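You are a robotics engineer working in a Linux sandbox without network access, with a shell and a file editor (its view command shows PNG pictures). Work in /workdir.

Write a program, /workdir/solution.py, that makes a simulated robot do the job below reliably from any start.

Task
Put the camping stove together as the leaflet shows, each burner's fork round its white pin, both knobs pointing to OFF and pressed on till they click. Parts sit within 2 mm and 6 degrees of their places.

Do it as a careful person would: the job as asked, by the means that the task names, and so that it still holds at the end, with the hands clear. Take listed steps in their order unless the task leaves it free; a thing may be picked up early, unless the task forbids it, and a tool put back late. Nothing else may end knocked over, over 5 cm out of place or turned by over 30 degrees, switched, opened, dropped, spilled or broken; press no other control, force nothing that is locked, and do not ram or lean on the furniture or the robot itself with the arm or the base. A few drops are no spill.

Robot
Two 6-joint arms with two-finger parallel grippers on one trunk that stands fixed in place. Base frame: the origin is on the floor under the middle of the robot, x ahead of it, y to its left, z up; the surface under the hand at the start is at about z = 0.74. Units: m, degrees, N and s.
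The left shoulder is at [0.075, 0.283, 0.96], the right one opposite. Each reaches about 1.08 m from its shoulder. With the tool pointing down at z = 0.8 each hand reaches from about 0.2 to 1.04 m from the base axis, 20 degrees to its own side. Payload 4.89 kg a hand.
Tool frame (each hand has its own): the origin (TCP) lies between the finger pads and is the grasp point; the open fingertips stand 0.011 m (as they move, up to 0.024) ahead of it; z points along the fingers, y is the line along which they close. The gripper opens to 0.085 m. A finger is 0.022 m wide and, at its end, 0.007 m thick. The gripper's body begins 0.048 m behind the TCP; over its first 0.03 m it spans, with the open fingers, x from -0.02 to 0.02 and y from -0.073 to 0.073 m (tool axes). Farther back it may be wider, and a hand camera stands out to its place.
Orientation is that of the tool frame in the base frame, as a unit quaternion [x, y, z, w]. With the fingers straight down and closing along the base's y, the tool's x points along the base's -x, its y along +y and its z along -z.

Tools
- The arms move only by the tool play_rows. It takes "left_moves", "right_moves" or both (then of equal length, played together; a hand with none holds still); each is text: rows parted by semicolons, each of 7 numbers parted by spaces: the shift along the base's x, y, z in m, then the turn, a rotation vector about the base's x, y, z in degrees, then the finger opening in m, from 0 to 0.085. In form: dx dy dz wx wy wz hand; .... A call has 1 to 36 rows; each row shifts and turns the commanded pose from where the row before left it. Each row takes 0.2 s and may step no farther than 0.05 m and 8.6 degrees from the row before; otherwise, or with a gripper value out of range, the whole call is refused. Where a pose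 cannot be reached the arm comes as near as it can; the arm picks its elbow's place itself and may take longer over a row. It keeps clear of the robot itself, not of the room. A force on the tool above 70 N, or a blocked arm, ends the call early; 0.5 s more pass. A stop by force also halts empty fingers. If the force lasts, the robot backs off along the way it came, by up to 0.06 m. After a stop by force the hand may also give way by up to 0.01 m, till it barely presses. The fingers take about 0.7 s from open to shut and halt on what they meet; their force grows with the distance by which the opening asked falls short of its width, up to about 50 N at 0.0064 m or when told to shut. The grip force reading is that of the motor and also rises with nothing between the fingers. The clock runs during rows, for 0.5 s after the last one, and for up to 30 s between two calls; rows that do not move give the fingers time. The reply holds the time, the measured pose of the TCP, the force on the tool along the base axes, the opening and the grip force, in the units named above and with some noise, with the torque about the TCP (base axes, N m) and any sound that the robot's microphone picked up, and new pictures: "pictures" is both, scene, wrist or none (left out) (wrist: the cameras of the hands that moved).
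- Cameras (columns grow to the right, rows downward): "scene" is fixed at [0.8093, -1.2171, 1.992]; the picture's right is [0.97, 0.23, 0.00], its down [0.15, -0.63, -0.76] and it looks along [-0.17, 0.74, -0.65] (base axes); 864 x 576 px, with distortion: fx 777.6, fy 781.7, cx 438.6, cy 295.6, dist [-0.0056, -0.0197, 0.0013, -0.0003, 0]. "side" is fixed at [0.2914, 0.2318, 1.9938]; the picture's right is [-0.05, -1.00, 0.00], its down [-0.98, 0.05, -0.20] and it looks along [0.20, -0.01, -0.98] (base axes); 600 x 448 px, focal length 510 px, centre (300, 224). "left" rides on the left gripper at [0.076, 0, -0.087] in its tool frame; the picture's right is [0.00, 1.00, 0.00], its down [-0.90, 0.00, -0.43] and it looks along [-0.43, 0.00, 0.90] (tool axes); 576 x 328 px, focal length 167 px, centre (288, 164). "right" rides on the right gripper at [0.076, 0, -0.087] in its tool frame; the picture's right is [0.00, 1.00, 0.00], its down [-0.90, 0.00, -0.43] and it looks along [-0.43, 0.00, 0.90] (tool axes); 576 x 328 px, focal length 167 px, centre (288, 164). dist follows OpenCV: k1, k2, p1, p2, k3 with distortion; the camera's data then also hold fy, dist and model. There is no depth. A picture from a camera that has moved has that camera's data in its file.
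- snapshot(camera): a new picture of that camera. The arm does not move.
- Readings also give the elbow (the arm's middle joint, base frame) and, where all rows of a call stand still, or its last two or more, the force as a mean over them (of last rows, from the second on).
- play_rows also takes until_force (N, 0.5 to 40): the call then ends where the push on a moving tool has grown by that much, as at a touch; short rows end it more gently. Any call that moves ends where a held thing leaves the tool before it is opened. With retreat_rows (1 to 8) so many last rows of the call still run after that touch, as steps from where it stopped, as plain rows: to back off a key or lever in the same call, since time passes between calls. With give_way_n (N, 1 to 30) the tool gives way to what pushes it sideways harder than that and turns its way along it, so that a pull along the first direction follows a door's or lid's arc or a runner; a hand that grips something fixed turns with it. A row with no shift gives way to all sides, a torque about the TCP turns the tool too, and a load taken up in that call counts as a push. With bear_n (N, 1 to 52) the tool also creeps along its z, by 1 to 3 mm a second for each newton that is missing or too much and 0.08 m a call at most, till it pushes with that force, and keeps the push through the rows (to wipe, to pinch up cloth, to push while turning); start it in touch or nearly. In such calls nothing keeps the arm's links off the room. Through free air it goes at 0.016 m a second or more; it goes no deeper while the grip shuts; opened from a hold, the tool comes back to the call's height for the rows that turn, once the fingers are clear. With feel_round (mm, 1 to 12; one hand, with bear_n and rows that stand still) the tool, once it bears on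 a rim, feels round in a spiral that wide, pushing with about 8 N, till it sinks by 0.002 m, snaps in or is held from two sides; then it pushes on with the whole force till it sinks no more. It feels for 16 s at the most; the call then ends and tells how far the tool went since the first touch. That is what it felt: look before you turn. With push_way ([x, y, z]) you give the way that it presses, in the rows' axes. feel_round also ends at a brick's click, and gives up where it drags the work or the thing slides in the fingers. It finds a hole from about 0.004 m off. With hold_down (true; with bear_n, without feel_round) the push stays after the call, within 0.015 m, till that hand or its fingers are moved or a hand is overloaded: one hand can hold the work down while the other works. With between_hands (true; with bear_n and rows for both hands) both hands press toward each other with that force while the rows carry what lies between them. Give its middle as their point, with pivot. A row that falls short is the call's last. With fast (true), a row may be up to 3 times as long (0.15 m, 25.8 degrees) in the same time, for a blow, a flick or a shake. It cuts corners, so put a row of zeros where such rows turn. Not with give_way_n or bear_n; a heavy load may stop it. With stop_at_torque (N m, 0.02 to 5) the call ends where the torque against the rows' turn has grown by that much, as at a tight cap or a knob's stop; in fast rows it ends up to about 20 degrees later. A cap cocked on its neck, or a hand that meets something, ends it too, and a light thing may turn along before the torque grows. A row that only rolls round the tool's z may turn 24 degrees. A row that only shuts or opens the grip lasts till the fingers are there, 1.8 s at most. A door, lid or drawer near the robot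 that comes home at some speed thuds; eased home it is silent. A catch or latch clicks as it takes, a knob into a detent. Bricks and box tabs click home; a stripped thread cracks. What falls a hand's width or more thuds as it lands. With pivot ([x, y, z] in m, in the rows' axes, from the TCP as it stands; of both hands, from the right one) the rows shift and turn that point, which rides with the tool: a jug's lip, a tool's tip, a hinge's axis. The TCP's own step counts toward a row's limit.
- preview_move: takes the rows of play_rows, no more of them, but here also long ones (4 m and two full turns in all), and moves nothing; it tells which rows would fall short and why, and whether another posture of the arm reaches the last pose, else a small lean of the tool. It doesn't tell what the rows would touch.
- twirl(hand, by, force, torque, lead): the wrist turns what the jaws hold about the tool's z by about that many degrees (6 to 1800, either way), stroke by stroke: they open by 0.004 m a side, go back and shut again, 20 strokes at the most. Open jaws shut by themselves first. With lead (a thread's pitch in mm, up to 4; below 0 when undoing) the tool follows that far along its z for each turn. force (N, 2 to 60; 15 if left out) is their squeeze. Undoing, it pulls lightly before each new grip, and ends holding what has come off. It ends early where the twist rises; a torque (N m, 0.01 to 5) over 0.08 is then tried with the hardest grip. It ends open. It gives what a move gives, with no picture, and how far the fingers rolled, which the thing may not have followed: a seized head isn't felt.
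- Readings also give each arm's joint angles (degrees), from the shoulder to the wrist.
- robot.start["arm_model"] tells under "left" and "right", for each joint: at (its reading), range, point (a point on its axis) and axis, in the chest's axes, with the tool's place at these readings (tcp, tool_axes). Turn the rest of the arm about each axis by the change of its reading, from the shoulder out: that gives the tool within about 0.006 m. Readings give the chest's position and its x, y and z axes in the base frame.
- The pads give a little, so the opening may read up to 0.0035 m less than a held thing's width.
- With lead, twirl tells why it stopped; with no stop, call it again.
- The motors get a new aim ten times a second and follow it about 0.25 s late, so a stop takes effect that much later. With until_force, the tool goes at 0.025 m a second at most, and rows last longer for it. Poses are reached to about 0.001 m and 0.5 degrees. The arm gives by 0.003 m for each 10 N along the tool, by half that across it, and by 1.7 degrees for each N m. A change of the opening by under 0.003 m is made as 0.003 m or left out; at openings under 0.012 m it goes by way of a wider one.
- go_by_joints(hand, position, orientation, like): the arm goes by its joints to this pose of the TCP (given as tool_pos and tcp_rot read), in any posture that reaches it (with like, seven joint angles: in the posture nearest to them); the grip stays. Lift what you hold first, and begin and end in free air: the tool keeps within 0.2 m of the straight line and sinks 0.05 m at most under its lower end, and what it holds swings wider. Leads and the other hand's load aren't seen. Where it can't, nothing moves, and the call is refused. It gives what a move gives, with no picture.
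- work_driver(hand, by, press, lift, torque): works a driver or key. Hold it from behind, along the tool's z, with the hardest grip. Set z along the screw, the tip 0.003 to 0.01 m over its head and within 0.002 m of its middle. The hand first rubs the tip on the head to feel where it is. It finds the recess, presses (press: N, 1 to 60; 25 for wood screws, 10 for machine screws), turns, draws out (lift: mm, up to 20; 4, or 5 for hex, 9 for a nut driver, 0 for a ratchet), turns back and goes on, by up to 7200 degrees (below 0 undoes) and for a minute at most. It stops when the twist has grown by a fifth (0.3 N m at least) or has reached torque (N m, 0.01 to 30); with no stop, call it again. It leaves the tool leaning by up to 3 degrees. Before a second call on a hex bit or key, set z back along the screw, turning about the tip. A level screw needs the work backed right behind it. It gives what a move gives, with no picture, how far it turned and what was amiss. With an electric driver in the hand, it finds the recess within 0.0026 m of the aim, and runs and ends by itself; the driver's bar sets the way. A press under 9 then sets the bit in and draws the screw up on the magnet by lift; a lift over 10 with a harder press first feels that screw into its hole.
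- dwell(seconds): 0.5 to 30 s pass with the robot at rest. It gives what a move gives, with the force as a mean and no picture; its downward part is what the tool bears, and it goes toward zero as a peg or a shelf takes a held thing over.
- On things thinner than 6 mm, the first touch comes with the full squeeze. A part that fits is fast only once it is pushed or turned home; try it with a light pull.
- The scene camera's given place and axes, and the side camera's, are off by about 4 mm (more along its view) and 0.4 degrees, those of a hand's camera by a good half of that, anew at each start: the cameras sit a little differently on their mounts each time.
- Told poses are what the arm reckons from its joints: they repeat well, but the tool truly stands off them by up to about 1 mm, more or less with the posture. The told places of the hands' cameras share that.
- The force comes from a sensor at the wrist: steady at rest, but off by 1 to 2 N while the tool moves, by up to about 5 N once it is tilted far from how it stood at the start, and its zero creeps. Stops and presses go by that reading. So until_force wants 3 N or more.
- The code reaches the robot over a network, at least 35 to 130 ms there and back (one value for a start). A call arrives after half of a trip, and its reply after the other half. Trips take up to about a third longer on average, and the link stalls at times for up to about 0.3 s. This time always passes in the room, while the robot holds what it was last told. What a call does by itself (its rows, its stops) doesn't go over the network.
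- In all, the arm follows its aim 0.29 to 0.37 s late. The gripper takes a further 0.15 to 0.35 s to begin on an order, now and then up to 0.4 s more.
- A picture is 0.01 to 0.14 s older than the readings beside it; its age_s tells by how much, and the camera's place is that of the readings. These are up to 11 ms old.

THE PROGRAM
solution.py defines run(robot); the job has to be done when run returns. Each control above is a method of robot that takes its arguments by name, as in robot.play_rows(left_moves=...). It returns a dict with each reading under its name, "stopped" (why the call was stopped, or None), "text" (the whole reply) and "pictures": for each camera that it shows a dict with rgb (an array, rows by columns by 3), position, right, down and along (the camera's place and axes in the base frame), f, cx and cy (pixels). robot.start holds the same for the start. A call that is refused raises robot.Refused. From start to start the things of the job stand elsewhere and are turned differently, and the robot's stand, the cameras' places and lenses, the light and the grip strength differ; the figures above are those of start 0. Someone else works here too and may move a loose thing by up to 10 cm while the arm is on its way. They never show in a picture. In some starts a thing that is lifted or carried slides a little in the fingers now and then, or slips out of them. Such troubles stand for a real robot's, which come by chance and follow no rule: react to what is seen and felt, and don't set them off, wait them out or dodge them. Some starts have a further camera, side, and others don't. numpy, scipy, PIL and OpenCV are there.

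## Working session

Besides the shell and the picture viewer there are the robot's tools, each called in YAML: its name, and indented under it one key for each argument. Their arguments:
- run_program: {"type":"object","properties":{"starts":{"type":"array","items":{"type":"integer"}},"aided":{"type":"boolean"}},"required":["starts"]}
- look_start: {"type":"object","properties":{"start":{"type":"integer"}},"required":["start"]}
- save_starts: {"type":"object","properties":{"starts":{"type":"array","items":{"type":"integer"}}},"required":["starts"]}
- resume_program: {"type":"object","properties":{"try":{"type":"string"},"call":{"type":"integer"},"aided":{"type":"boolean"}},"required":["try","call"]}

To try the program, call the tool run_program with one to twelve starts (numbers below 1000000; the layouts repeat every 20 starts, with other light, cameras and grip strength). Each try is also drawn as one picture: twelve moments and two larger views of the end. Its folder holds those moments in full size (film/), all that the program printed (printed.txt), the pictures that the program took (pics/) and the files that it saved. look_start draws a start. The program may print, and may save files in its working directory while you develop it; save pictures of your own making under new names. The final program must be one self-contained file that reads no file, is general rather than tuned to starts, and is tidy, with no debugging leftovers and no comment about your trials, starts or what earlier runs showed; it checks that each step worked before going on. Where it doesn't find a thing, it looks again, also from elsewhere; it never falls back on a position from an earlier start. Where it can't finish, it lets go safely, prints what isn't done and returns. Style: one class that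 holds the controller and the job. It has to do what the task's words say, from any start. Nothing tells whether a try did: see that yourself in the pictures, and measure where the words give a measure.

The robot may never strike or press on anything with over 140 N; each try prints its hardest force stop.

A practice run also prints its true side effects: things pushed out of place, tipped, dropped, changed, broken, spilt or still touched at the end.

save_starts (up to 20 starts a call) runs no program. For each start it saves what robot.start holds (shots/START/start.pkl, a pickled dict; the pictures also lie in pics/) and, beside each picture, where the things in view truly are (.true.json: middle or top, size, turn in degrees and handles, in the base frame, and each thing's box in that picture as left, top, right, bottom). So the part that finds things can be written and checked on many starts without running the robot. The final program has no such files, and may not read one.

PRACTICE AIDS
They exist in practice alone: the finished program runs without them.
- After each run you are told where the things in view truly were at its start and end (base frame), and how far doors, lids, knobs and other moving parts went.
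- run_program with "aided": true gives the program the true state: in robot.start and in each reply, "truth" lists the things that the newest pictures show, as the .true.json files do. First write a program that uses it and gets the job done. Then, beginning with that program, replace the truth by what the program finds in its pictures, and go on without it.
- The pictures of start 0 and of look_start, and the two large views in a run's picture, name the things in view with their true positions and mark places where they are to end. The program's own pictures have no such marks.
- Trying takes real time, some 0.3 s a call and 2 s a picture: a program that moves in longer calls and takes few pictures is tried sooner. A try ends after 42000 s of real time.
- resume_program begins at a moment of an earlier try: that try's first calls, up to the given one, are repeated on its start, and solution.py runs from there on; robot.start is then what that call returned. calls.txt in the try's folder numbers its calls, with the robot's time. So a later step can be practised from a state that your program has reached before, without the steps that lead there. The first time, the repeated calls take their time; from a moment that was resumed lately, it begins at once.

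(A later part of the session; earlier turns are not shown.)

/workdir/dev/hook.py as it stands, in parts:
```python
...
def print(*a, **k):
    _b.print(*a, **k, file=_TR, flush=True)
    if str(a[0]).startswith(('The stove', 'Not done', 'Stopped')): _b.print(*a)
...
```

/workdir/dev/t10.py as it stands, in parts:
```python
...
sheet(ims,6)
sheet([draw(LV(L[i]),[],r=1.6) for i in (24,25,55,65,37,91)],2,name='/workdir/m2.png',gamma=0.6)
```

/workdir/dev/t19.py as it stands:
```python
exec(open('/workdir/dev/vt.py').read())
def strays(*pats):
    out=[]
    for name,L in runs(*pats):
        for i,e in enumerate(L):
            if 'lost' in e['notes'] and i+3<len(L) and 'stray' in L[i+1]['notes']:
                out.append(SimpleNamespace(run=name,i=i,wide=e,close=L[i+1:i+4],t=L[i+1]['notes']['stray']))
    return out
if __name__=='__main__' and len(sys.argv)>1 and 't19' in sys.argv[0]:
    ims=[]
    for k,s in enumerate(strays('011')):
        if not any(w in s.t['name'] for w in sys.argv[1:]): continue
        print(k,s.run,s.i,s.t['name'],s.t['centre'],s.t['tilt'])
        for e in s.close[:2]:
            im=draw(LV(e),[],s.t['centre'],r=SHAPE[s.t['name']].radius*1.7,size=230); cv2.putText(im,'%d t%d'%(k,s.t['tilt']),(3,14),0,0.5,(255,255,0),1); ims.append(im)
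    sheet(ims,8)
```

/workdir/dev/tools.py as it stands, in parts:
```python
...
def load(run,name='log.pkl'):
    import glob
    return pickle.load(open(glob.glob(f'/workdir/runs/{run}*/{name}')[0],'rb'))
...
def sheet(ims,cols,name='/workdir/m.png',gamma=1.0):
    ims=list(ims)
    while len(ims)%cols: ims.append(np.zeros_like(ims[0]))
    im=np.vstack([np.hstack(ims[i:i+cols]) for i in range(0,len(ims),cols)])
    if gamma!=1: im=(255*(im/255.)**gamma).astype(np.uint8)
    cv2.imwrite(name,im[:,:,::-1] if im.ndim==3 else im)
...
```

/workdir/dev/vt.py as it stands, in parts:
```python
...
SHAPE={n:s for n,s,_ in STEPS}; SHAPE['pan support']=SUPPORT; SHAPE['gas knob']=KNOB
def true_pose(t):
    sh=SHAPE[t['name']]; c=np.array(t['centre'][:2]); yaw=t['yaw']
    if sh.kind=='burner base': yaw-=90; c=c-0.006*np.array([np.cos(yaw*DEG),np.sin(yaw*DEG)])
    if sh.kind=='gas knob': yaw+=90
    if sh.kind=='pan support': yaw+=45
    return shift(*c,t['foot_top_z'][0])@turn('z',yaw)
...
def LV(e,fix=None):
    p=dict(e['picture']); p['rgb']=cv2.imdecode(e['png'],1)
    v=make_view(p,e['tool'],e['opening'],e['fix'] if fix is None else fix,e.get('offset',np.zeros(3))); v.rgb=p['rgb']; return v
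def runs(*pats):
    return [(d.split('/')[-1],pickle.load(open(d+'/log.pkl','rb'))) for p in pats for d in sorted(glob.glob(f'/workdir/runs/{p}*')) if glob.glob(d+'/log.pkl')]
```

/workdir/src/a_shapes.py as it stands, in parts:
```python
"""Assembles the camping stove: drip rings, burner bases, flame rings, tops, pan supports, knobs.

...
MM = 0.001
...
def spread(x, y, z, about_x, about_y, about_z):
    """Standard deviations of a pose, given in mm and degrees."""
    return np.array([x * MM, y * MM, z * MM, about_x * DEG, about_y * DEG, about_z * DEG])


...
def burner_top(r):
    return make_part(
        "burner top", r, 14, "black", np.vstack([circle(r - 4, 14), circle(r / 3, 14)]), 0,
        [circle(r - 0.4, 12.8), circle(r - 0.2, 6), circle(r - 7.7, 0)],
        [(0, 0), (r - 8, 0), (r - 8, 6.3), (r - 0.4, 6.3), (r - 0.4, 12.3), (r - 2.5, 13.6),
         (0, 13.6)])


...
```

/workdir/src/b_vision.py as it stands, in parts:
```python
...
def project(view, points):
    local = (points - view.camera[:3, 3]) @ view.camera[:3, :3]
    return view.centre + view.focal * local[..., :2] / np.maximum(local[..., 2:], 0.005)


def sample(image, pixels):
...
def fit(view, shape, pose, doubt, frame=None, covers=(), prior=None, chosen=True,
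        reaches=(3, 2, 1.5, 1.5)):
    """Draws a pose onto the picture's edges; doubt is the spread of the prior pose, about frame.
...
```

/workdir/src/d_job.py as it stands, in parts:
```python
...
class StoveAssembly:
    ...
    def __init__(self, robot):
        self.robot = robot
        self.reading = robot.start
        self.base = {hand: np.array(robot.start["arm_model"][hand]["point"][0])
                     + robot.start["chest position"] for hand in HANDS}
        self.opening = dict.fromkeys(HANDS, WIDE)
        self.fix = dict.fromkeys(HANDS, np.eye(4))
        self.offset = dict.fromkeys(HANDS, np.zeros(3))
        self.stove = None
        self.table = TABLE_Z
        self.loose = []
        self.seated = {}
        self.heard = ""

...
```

View /workdir/m.png

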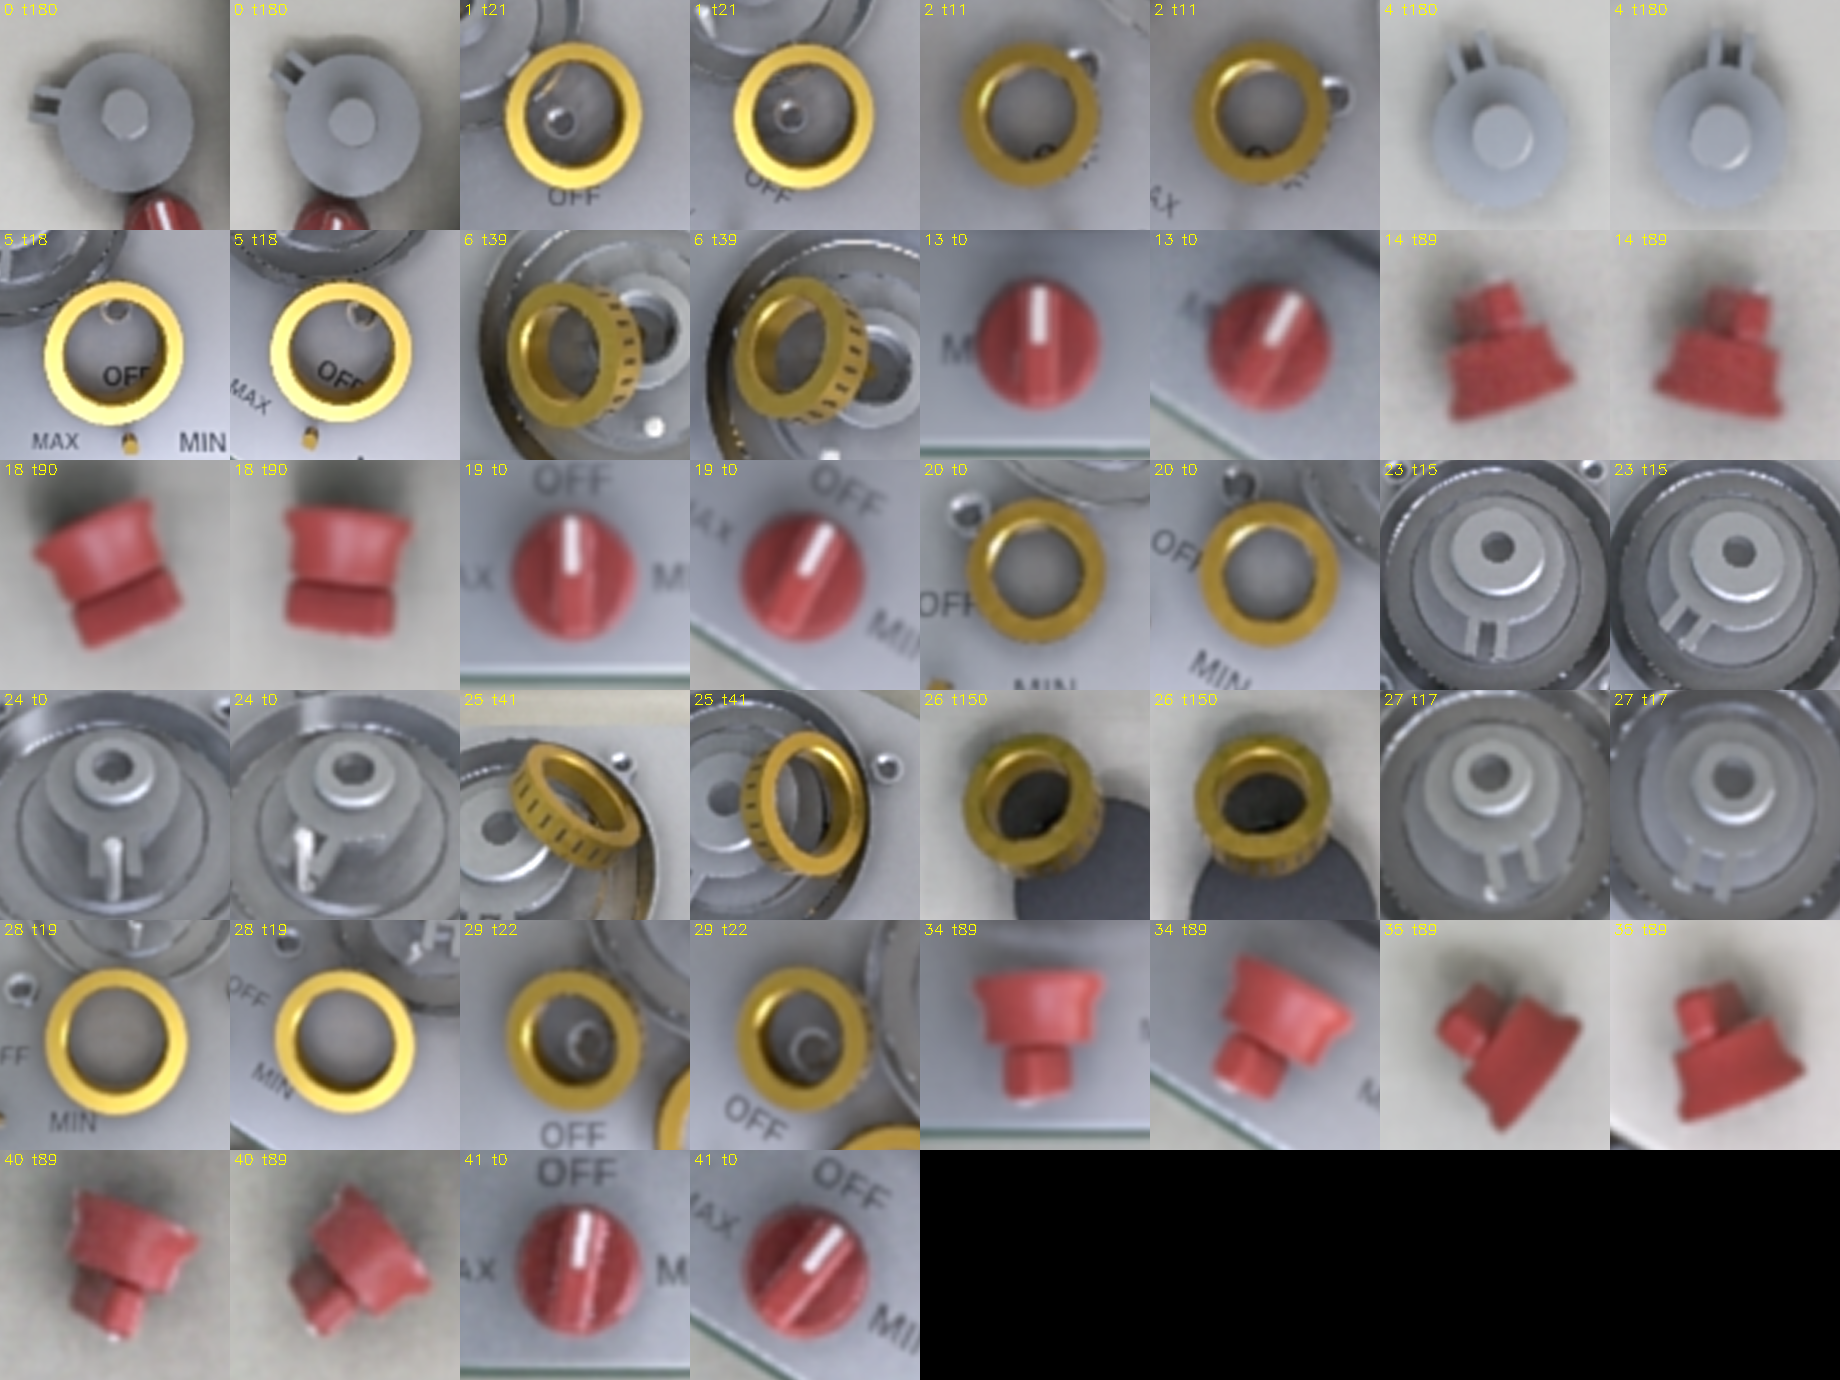

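```bash
cd /workdir; cat > dev/t20.py <<'E'
exec(open('/workdir/dev/vt.py').read())
ims=[]
for name,L in runs('010'):
    for i,e in enumerate(L):
        if e['stove'] is None: continue
        for n in ('large flame ring','small flame ring'):
            if n in e['seated'] and n.replace('flame ring','burner top') not in e['seated']:
                sh=SHAPE[n]; P=e['stove']@e['seated'][n]; cam=np.array(e['picture']['position'])
                d=cam-P[:3,3]; dist=np.linalg.norm(d); el=np.degrees(np.arcsin(d[2]/dist))
                if dist<0.24 and el<55:
                    v=LV(e); uv=project(v,P[:3,3])
                    if 60<uv[0]<520 and 40<uv[1]<290 and sample(v.clear,uv[None])[0]>25:
                        P=fit(v,sh,P,spread(2,2,1,.3,.3,1)).pose
                        a0=np.arctan2(d[1],d[0]); A,Z=np.meshgrid(a0+np.linspace(-.9,.9,240),np.linspace(17,-4,127)*MM)
                        X=np.dstack([P[0,3]+sh.radius*np.cos(A),P[1,3]+sh.radius*np.sin(A),P[2,3]+Z])
                        im=np.clip(sample(v.image,project(v,X))*220,0,255).astype(np.uint8)
                        for z in (13,6.5,0): im[int((17-z)*6),:12]=(0,255,0); im[int((17-z)*6),-12:]=(0,255,0)
                        ims.append(im)
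print(len(ims)); sheet(ims[:18],6,'/workdir/m2.png')
E
python3 dev/t20.py; python3 dev/t19.py top support | wc -l
```

```text
0
20Traceback (most recent call last):
  File "/workdir/dev/t20.py", line 19, in <module>
    print(len(ims)); sheet(ims[:18],6,'/workdir/m2.png')
                     ~~~~~^^^^^^^^^^^^^^^^^^^^^^^^^^^^^^
  File "/workdir/dev/tools.py", line 18, in sheet
    im=np.vstack([np.hstack(ims[i:i+cols]) for i in range(0,len(ims),cols)])
    return _nx.concatenate(arrs, 0, dtype=dtype, casting=casting)
           ~~~~~~~~~~~~~~~^^^^^^^^^^^^^^^^^^^^^^^^^^^^^^^^^^^^^^^
ValueError: need at least one array to concatenate
```

View /workdir/m2.png

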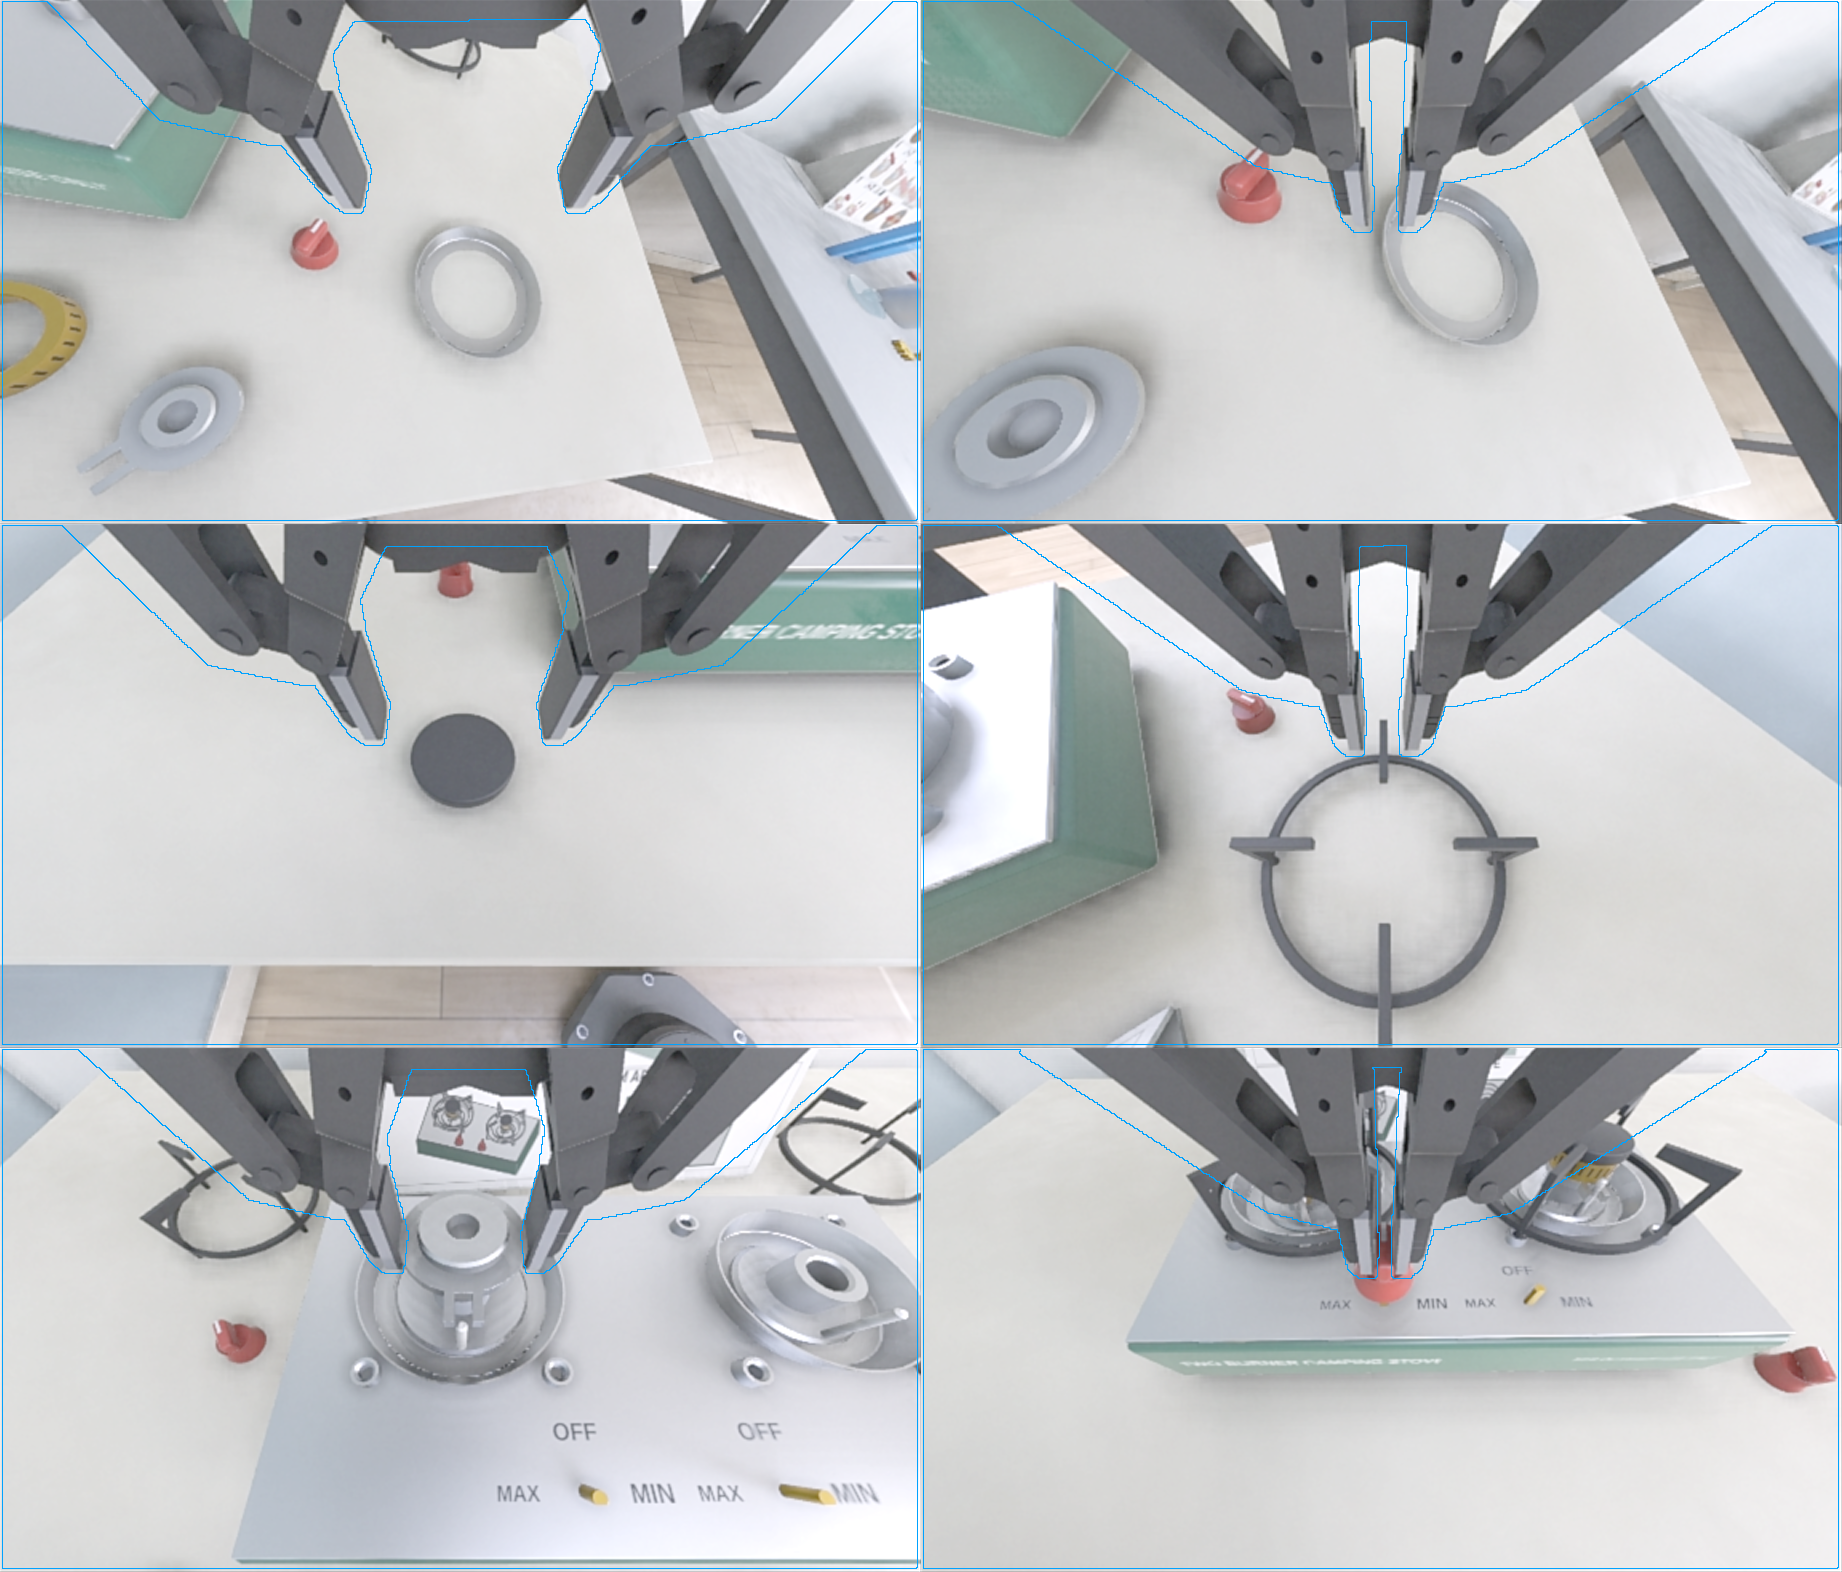

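View /workdir/m.png

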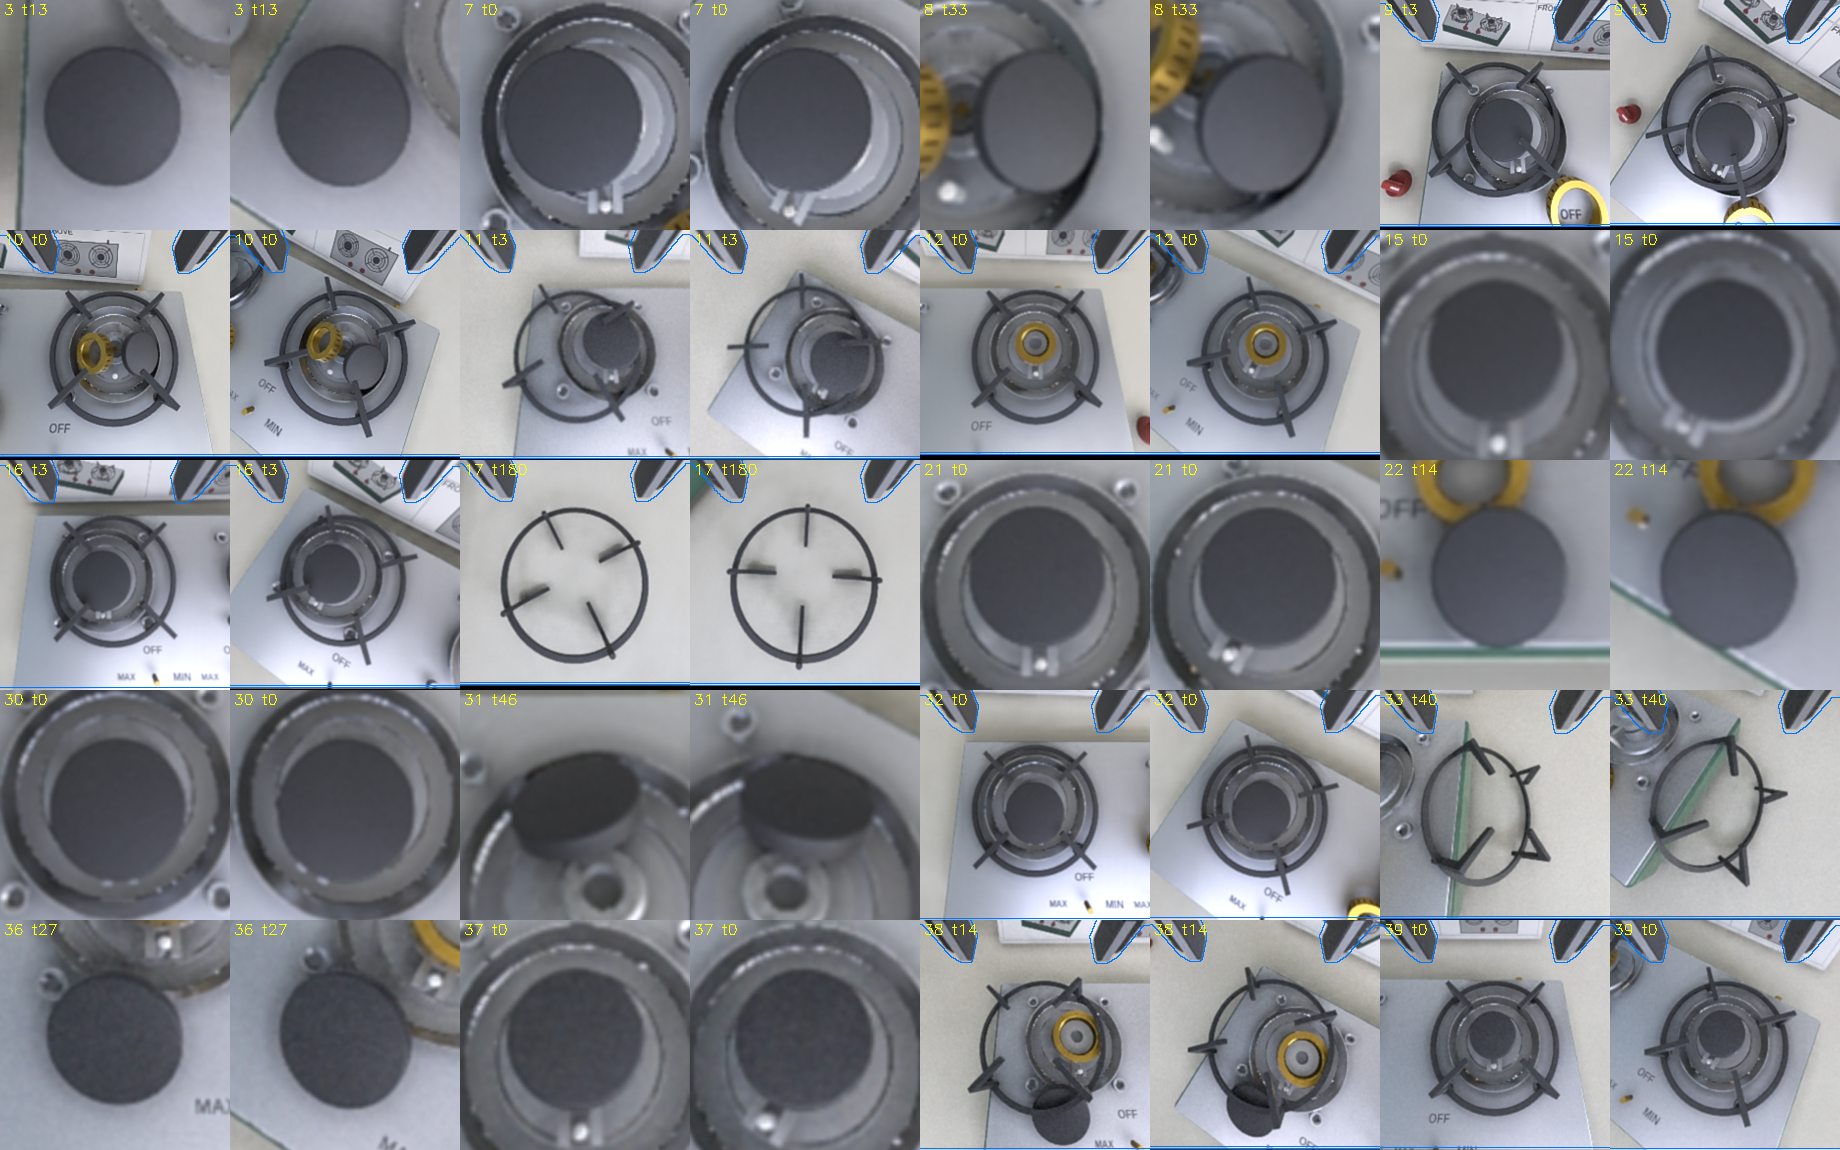

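```bash
cd /workdir; cat > dev/t20.py <<'E'
exec(open('/workdir/dev/vt.py').read())
ims=[];prof=[]
for name,L in runs('010'):
    for i,e in enumerate(L):
        if e['stove'] is None: continue
        for t in e['truth'] or []:
            if 'flame' in t['name'] and t['tilt']==0:
                sh=SHAPE[t['name']]; P=true_pose(t); cam=np.array(e['picture']['position'])
                d=cam-P[:3,3]; dist=np.linalg.norm(d); el=np.degrees(np.arcsin(d[2]/dist))
                if dist<0.21 and el<52 and t['foot_top_z'][0]<0.745:
                    v=LV(e); uv=project(v,P[:3,3])
                    if 40<uv[0]<540 and 30<uv[1]<300 and sample(v.clear,uv[None])[0]>22:
                        P=fit(v,sh,P,spread(2,2,1,.3,.3,1)).pose
                        a0=np.arctan2(d[1],d[0]); A,Z=np.meshgrid(a0+np.linspace(-.9,.9,240),np.linspace(17,-4,127)*MM)
                        X=np.dstack([P[0,3]+sh.radius*np.cos(A),P[1,3]+sh.radius*np.sin(A),P[2,3]+Z])
                        f=sample(v.image,project(v,X)); im=np.clip(f*260,0,255).astype(np.uint8)
                        g=f.mean(2)[:,60:180]; g=g-cv2.blur(g,(35,1)); prof.append(g.std(1))
                        for z in (13,6.5,0): im[int((17-z)*6),:12]=(0,255,0); im[int((17-z)*6),-12:]=(0,255,0)
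                        ims.append(im)
print(len(ims)); sheet(ims[:15],5,'/workdir/m2.png')
z=np.linspace(17,-4,127); p=np.mean(prof,0); print(np.c_[z,p*100][::6].T)
print([round(float((q**4*z).sum()/(q**4).sum()),1) for q in prof])
E
python3 dev/t20.py
```

```text
2
[[17.   16.   15.   14.   13.   12.   11.   10.    9.    8.    7.    6.    5.    4.    3.    2.    1.    0.   -1.   -2.   -3.   -4.  ]
 [ 1.61  1.42  1.31  1.38  1.2   0.83  0.95  1.52  2.18  2.64  2.93  2.95  2.6   1.8   1.01  0.94  1.48  1.7   2.02  2.24  2.48  2.49]]
[7.0, 1.8]
```

View /workdir/m2.png

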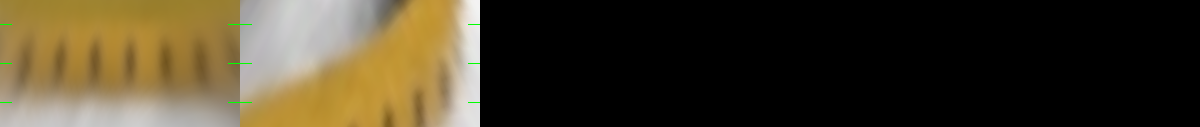

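```bash
cd /workdir
python3 - <<'E'
import pickle,numpy as np
s=pickle.load(open('shots/0/start.pkl','rb'))
np.set_printoptions(precision=3,suppress=True)
for h in ('left','right'):
    m=s['arm_model'][h]
    for k,v in m.items(): print(h,k,np.array(v).tolist())
E
```

```text
left at [-6.38, 4.23, 0.0, 100.84, 105.0, 89.89, -6.38]
left range [[-170.0, 170.0], [-95.0, 112.0], [0.0, 0.0], [2.0, 164.0], [-66.0, 273.0], [-170.0, 170.0], [-175.0, 175.0]]
left point [[0.06, 0.42, 0.0], [0.0753, 0.2829, 0.0], [0.0753, 0.2829, 0.0], [0.0919, 0.4165, 0.4238], [0.4681, 0.4586, 0.3219], [0.4822, 0.3324, 0.3219], [0.5815, 0.3432, 0.2218]]
left axis [[0.0, 0.0, -1.0], [-0.1111, 0.9938, 0.0], [0.0, 0.0, 0.0], [-0.1111, 0.9938, 0.0], [0.1111, -0.9938, 0.0], [0.9938, 0.1111, -0.0013], [0.0011, 0.0021, 1.0]]
left slides [False, False, False, False, False, False, False]
left tcp [0.5813, 0.3429, 0.0797]
left tool_axes [[-1.0, 0.0, 0.0011], [0.0, 1.0, -0.0021], [-0.0011, -0.0021, -1.0]]
right at [6.37, 8.02, 0.0, 86.92, 94.97, 89.99, 6.32]
right range [[-170.0, 170.0], [-95.0, 112.0], [0.0, 0.0], [2.0, 164.0], [-66.0, 273.0], [-170.0, 170.0], [-175.0, 175.0]]
right point [[0.06, -0.42, 0.0], [0.0447, -0.2829, 0.0], [0.0447, -0.2829, 0.0], [0.1181, -0.4065, 0.4208], [0.5063, -0.3631, 0.3871], [0.4922, -0.2369, 0.3871], [0.5916, -0.2258, 0.2872]]
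right axis [[0.0, 0.0, 1.0], [-0.111, 0.9938, 0.0], [0.0, 0.0, 0.0], [-0.111, 0.9938, 0.0], [0.111, -0.9938, 0.0], [-0.9938, -0.111, -0.0006], [0.0006, 0.0002, -1.0]]
right slides [False, False, False, False, False, False, False]
right tcp [0.5917, -0.2257, 0.1452]
right tool_axes [[-1.0, -0.0009, -0.0006], [-0.0009, 1.0, 0.0002], [0.0006, 0.0002, -1.0]]
```

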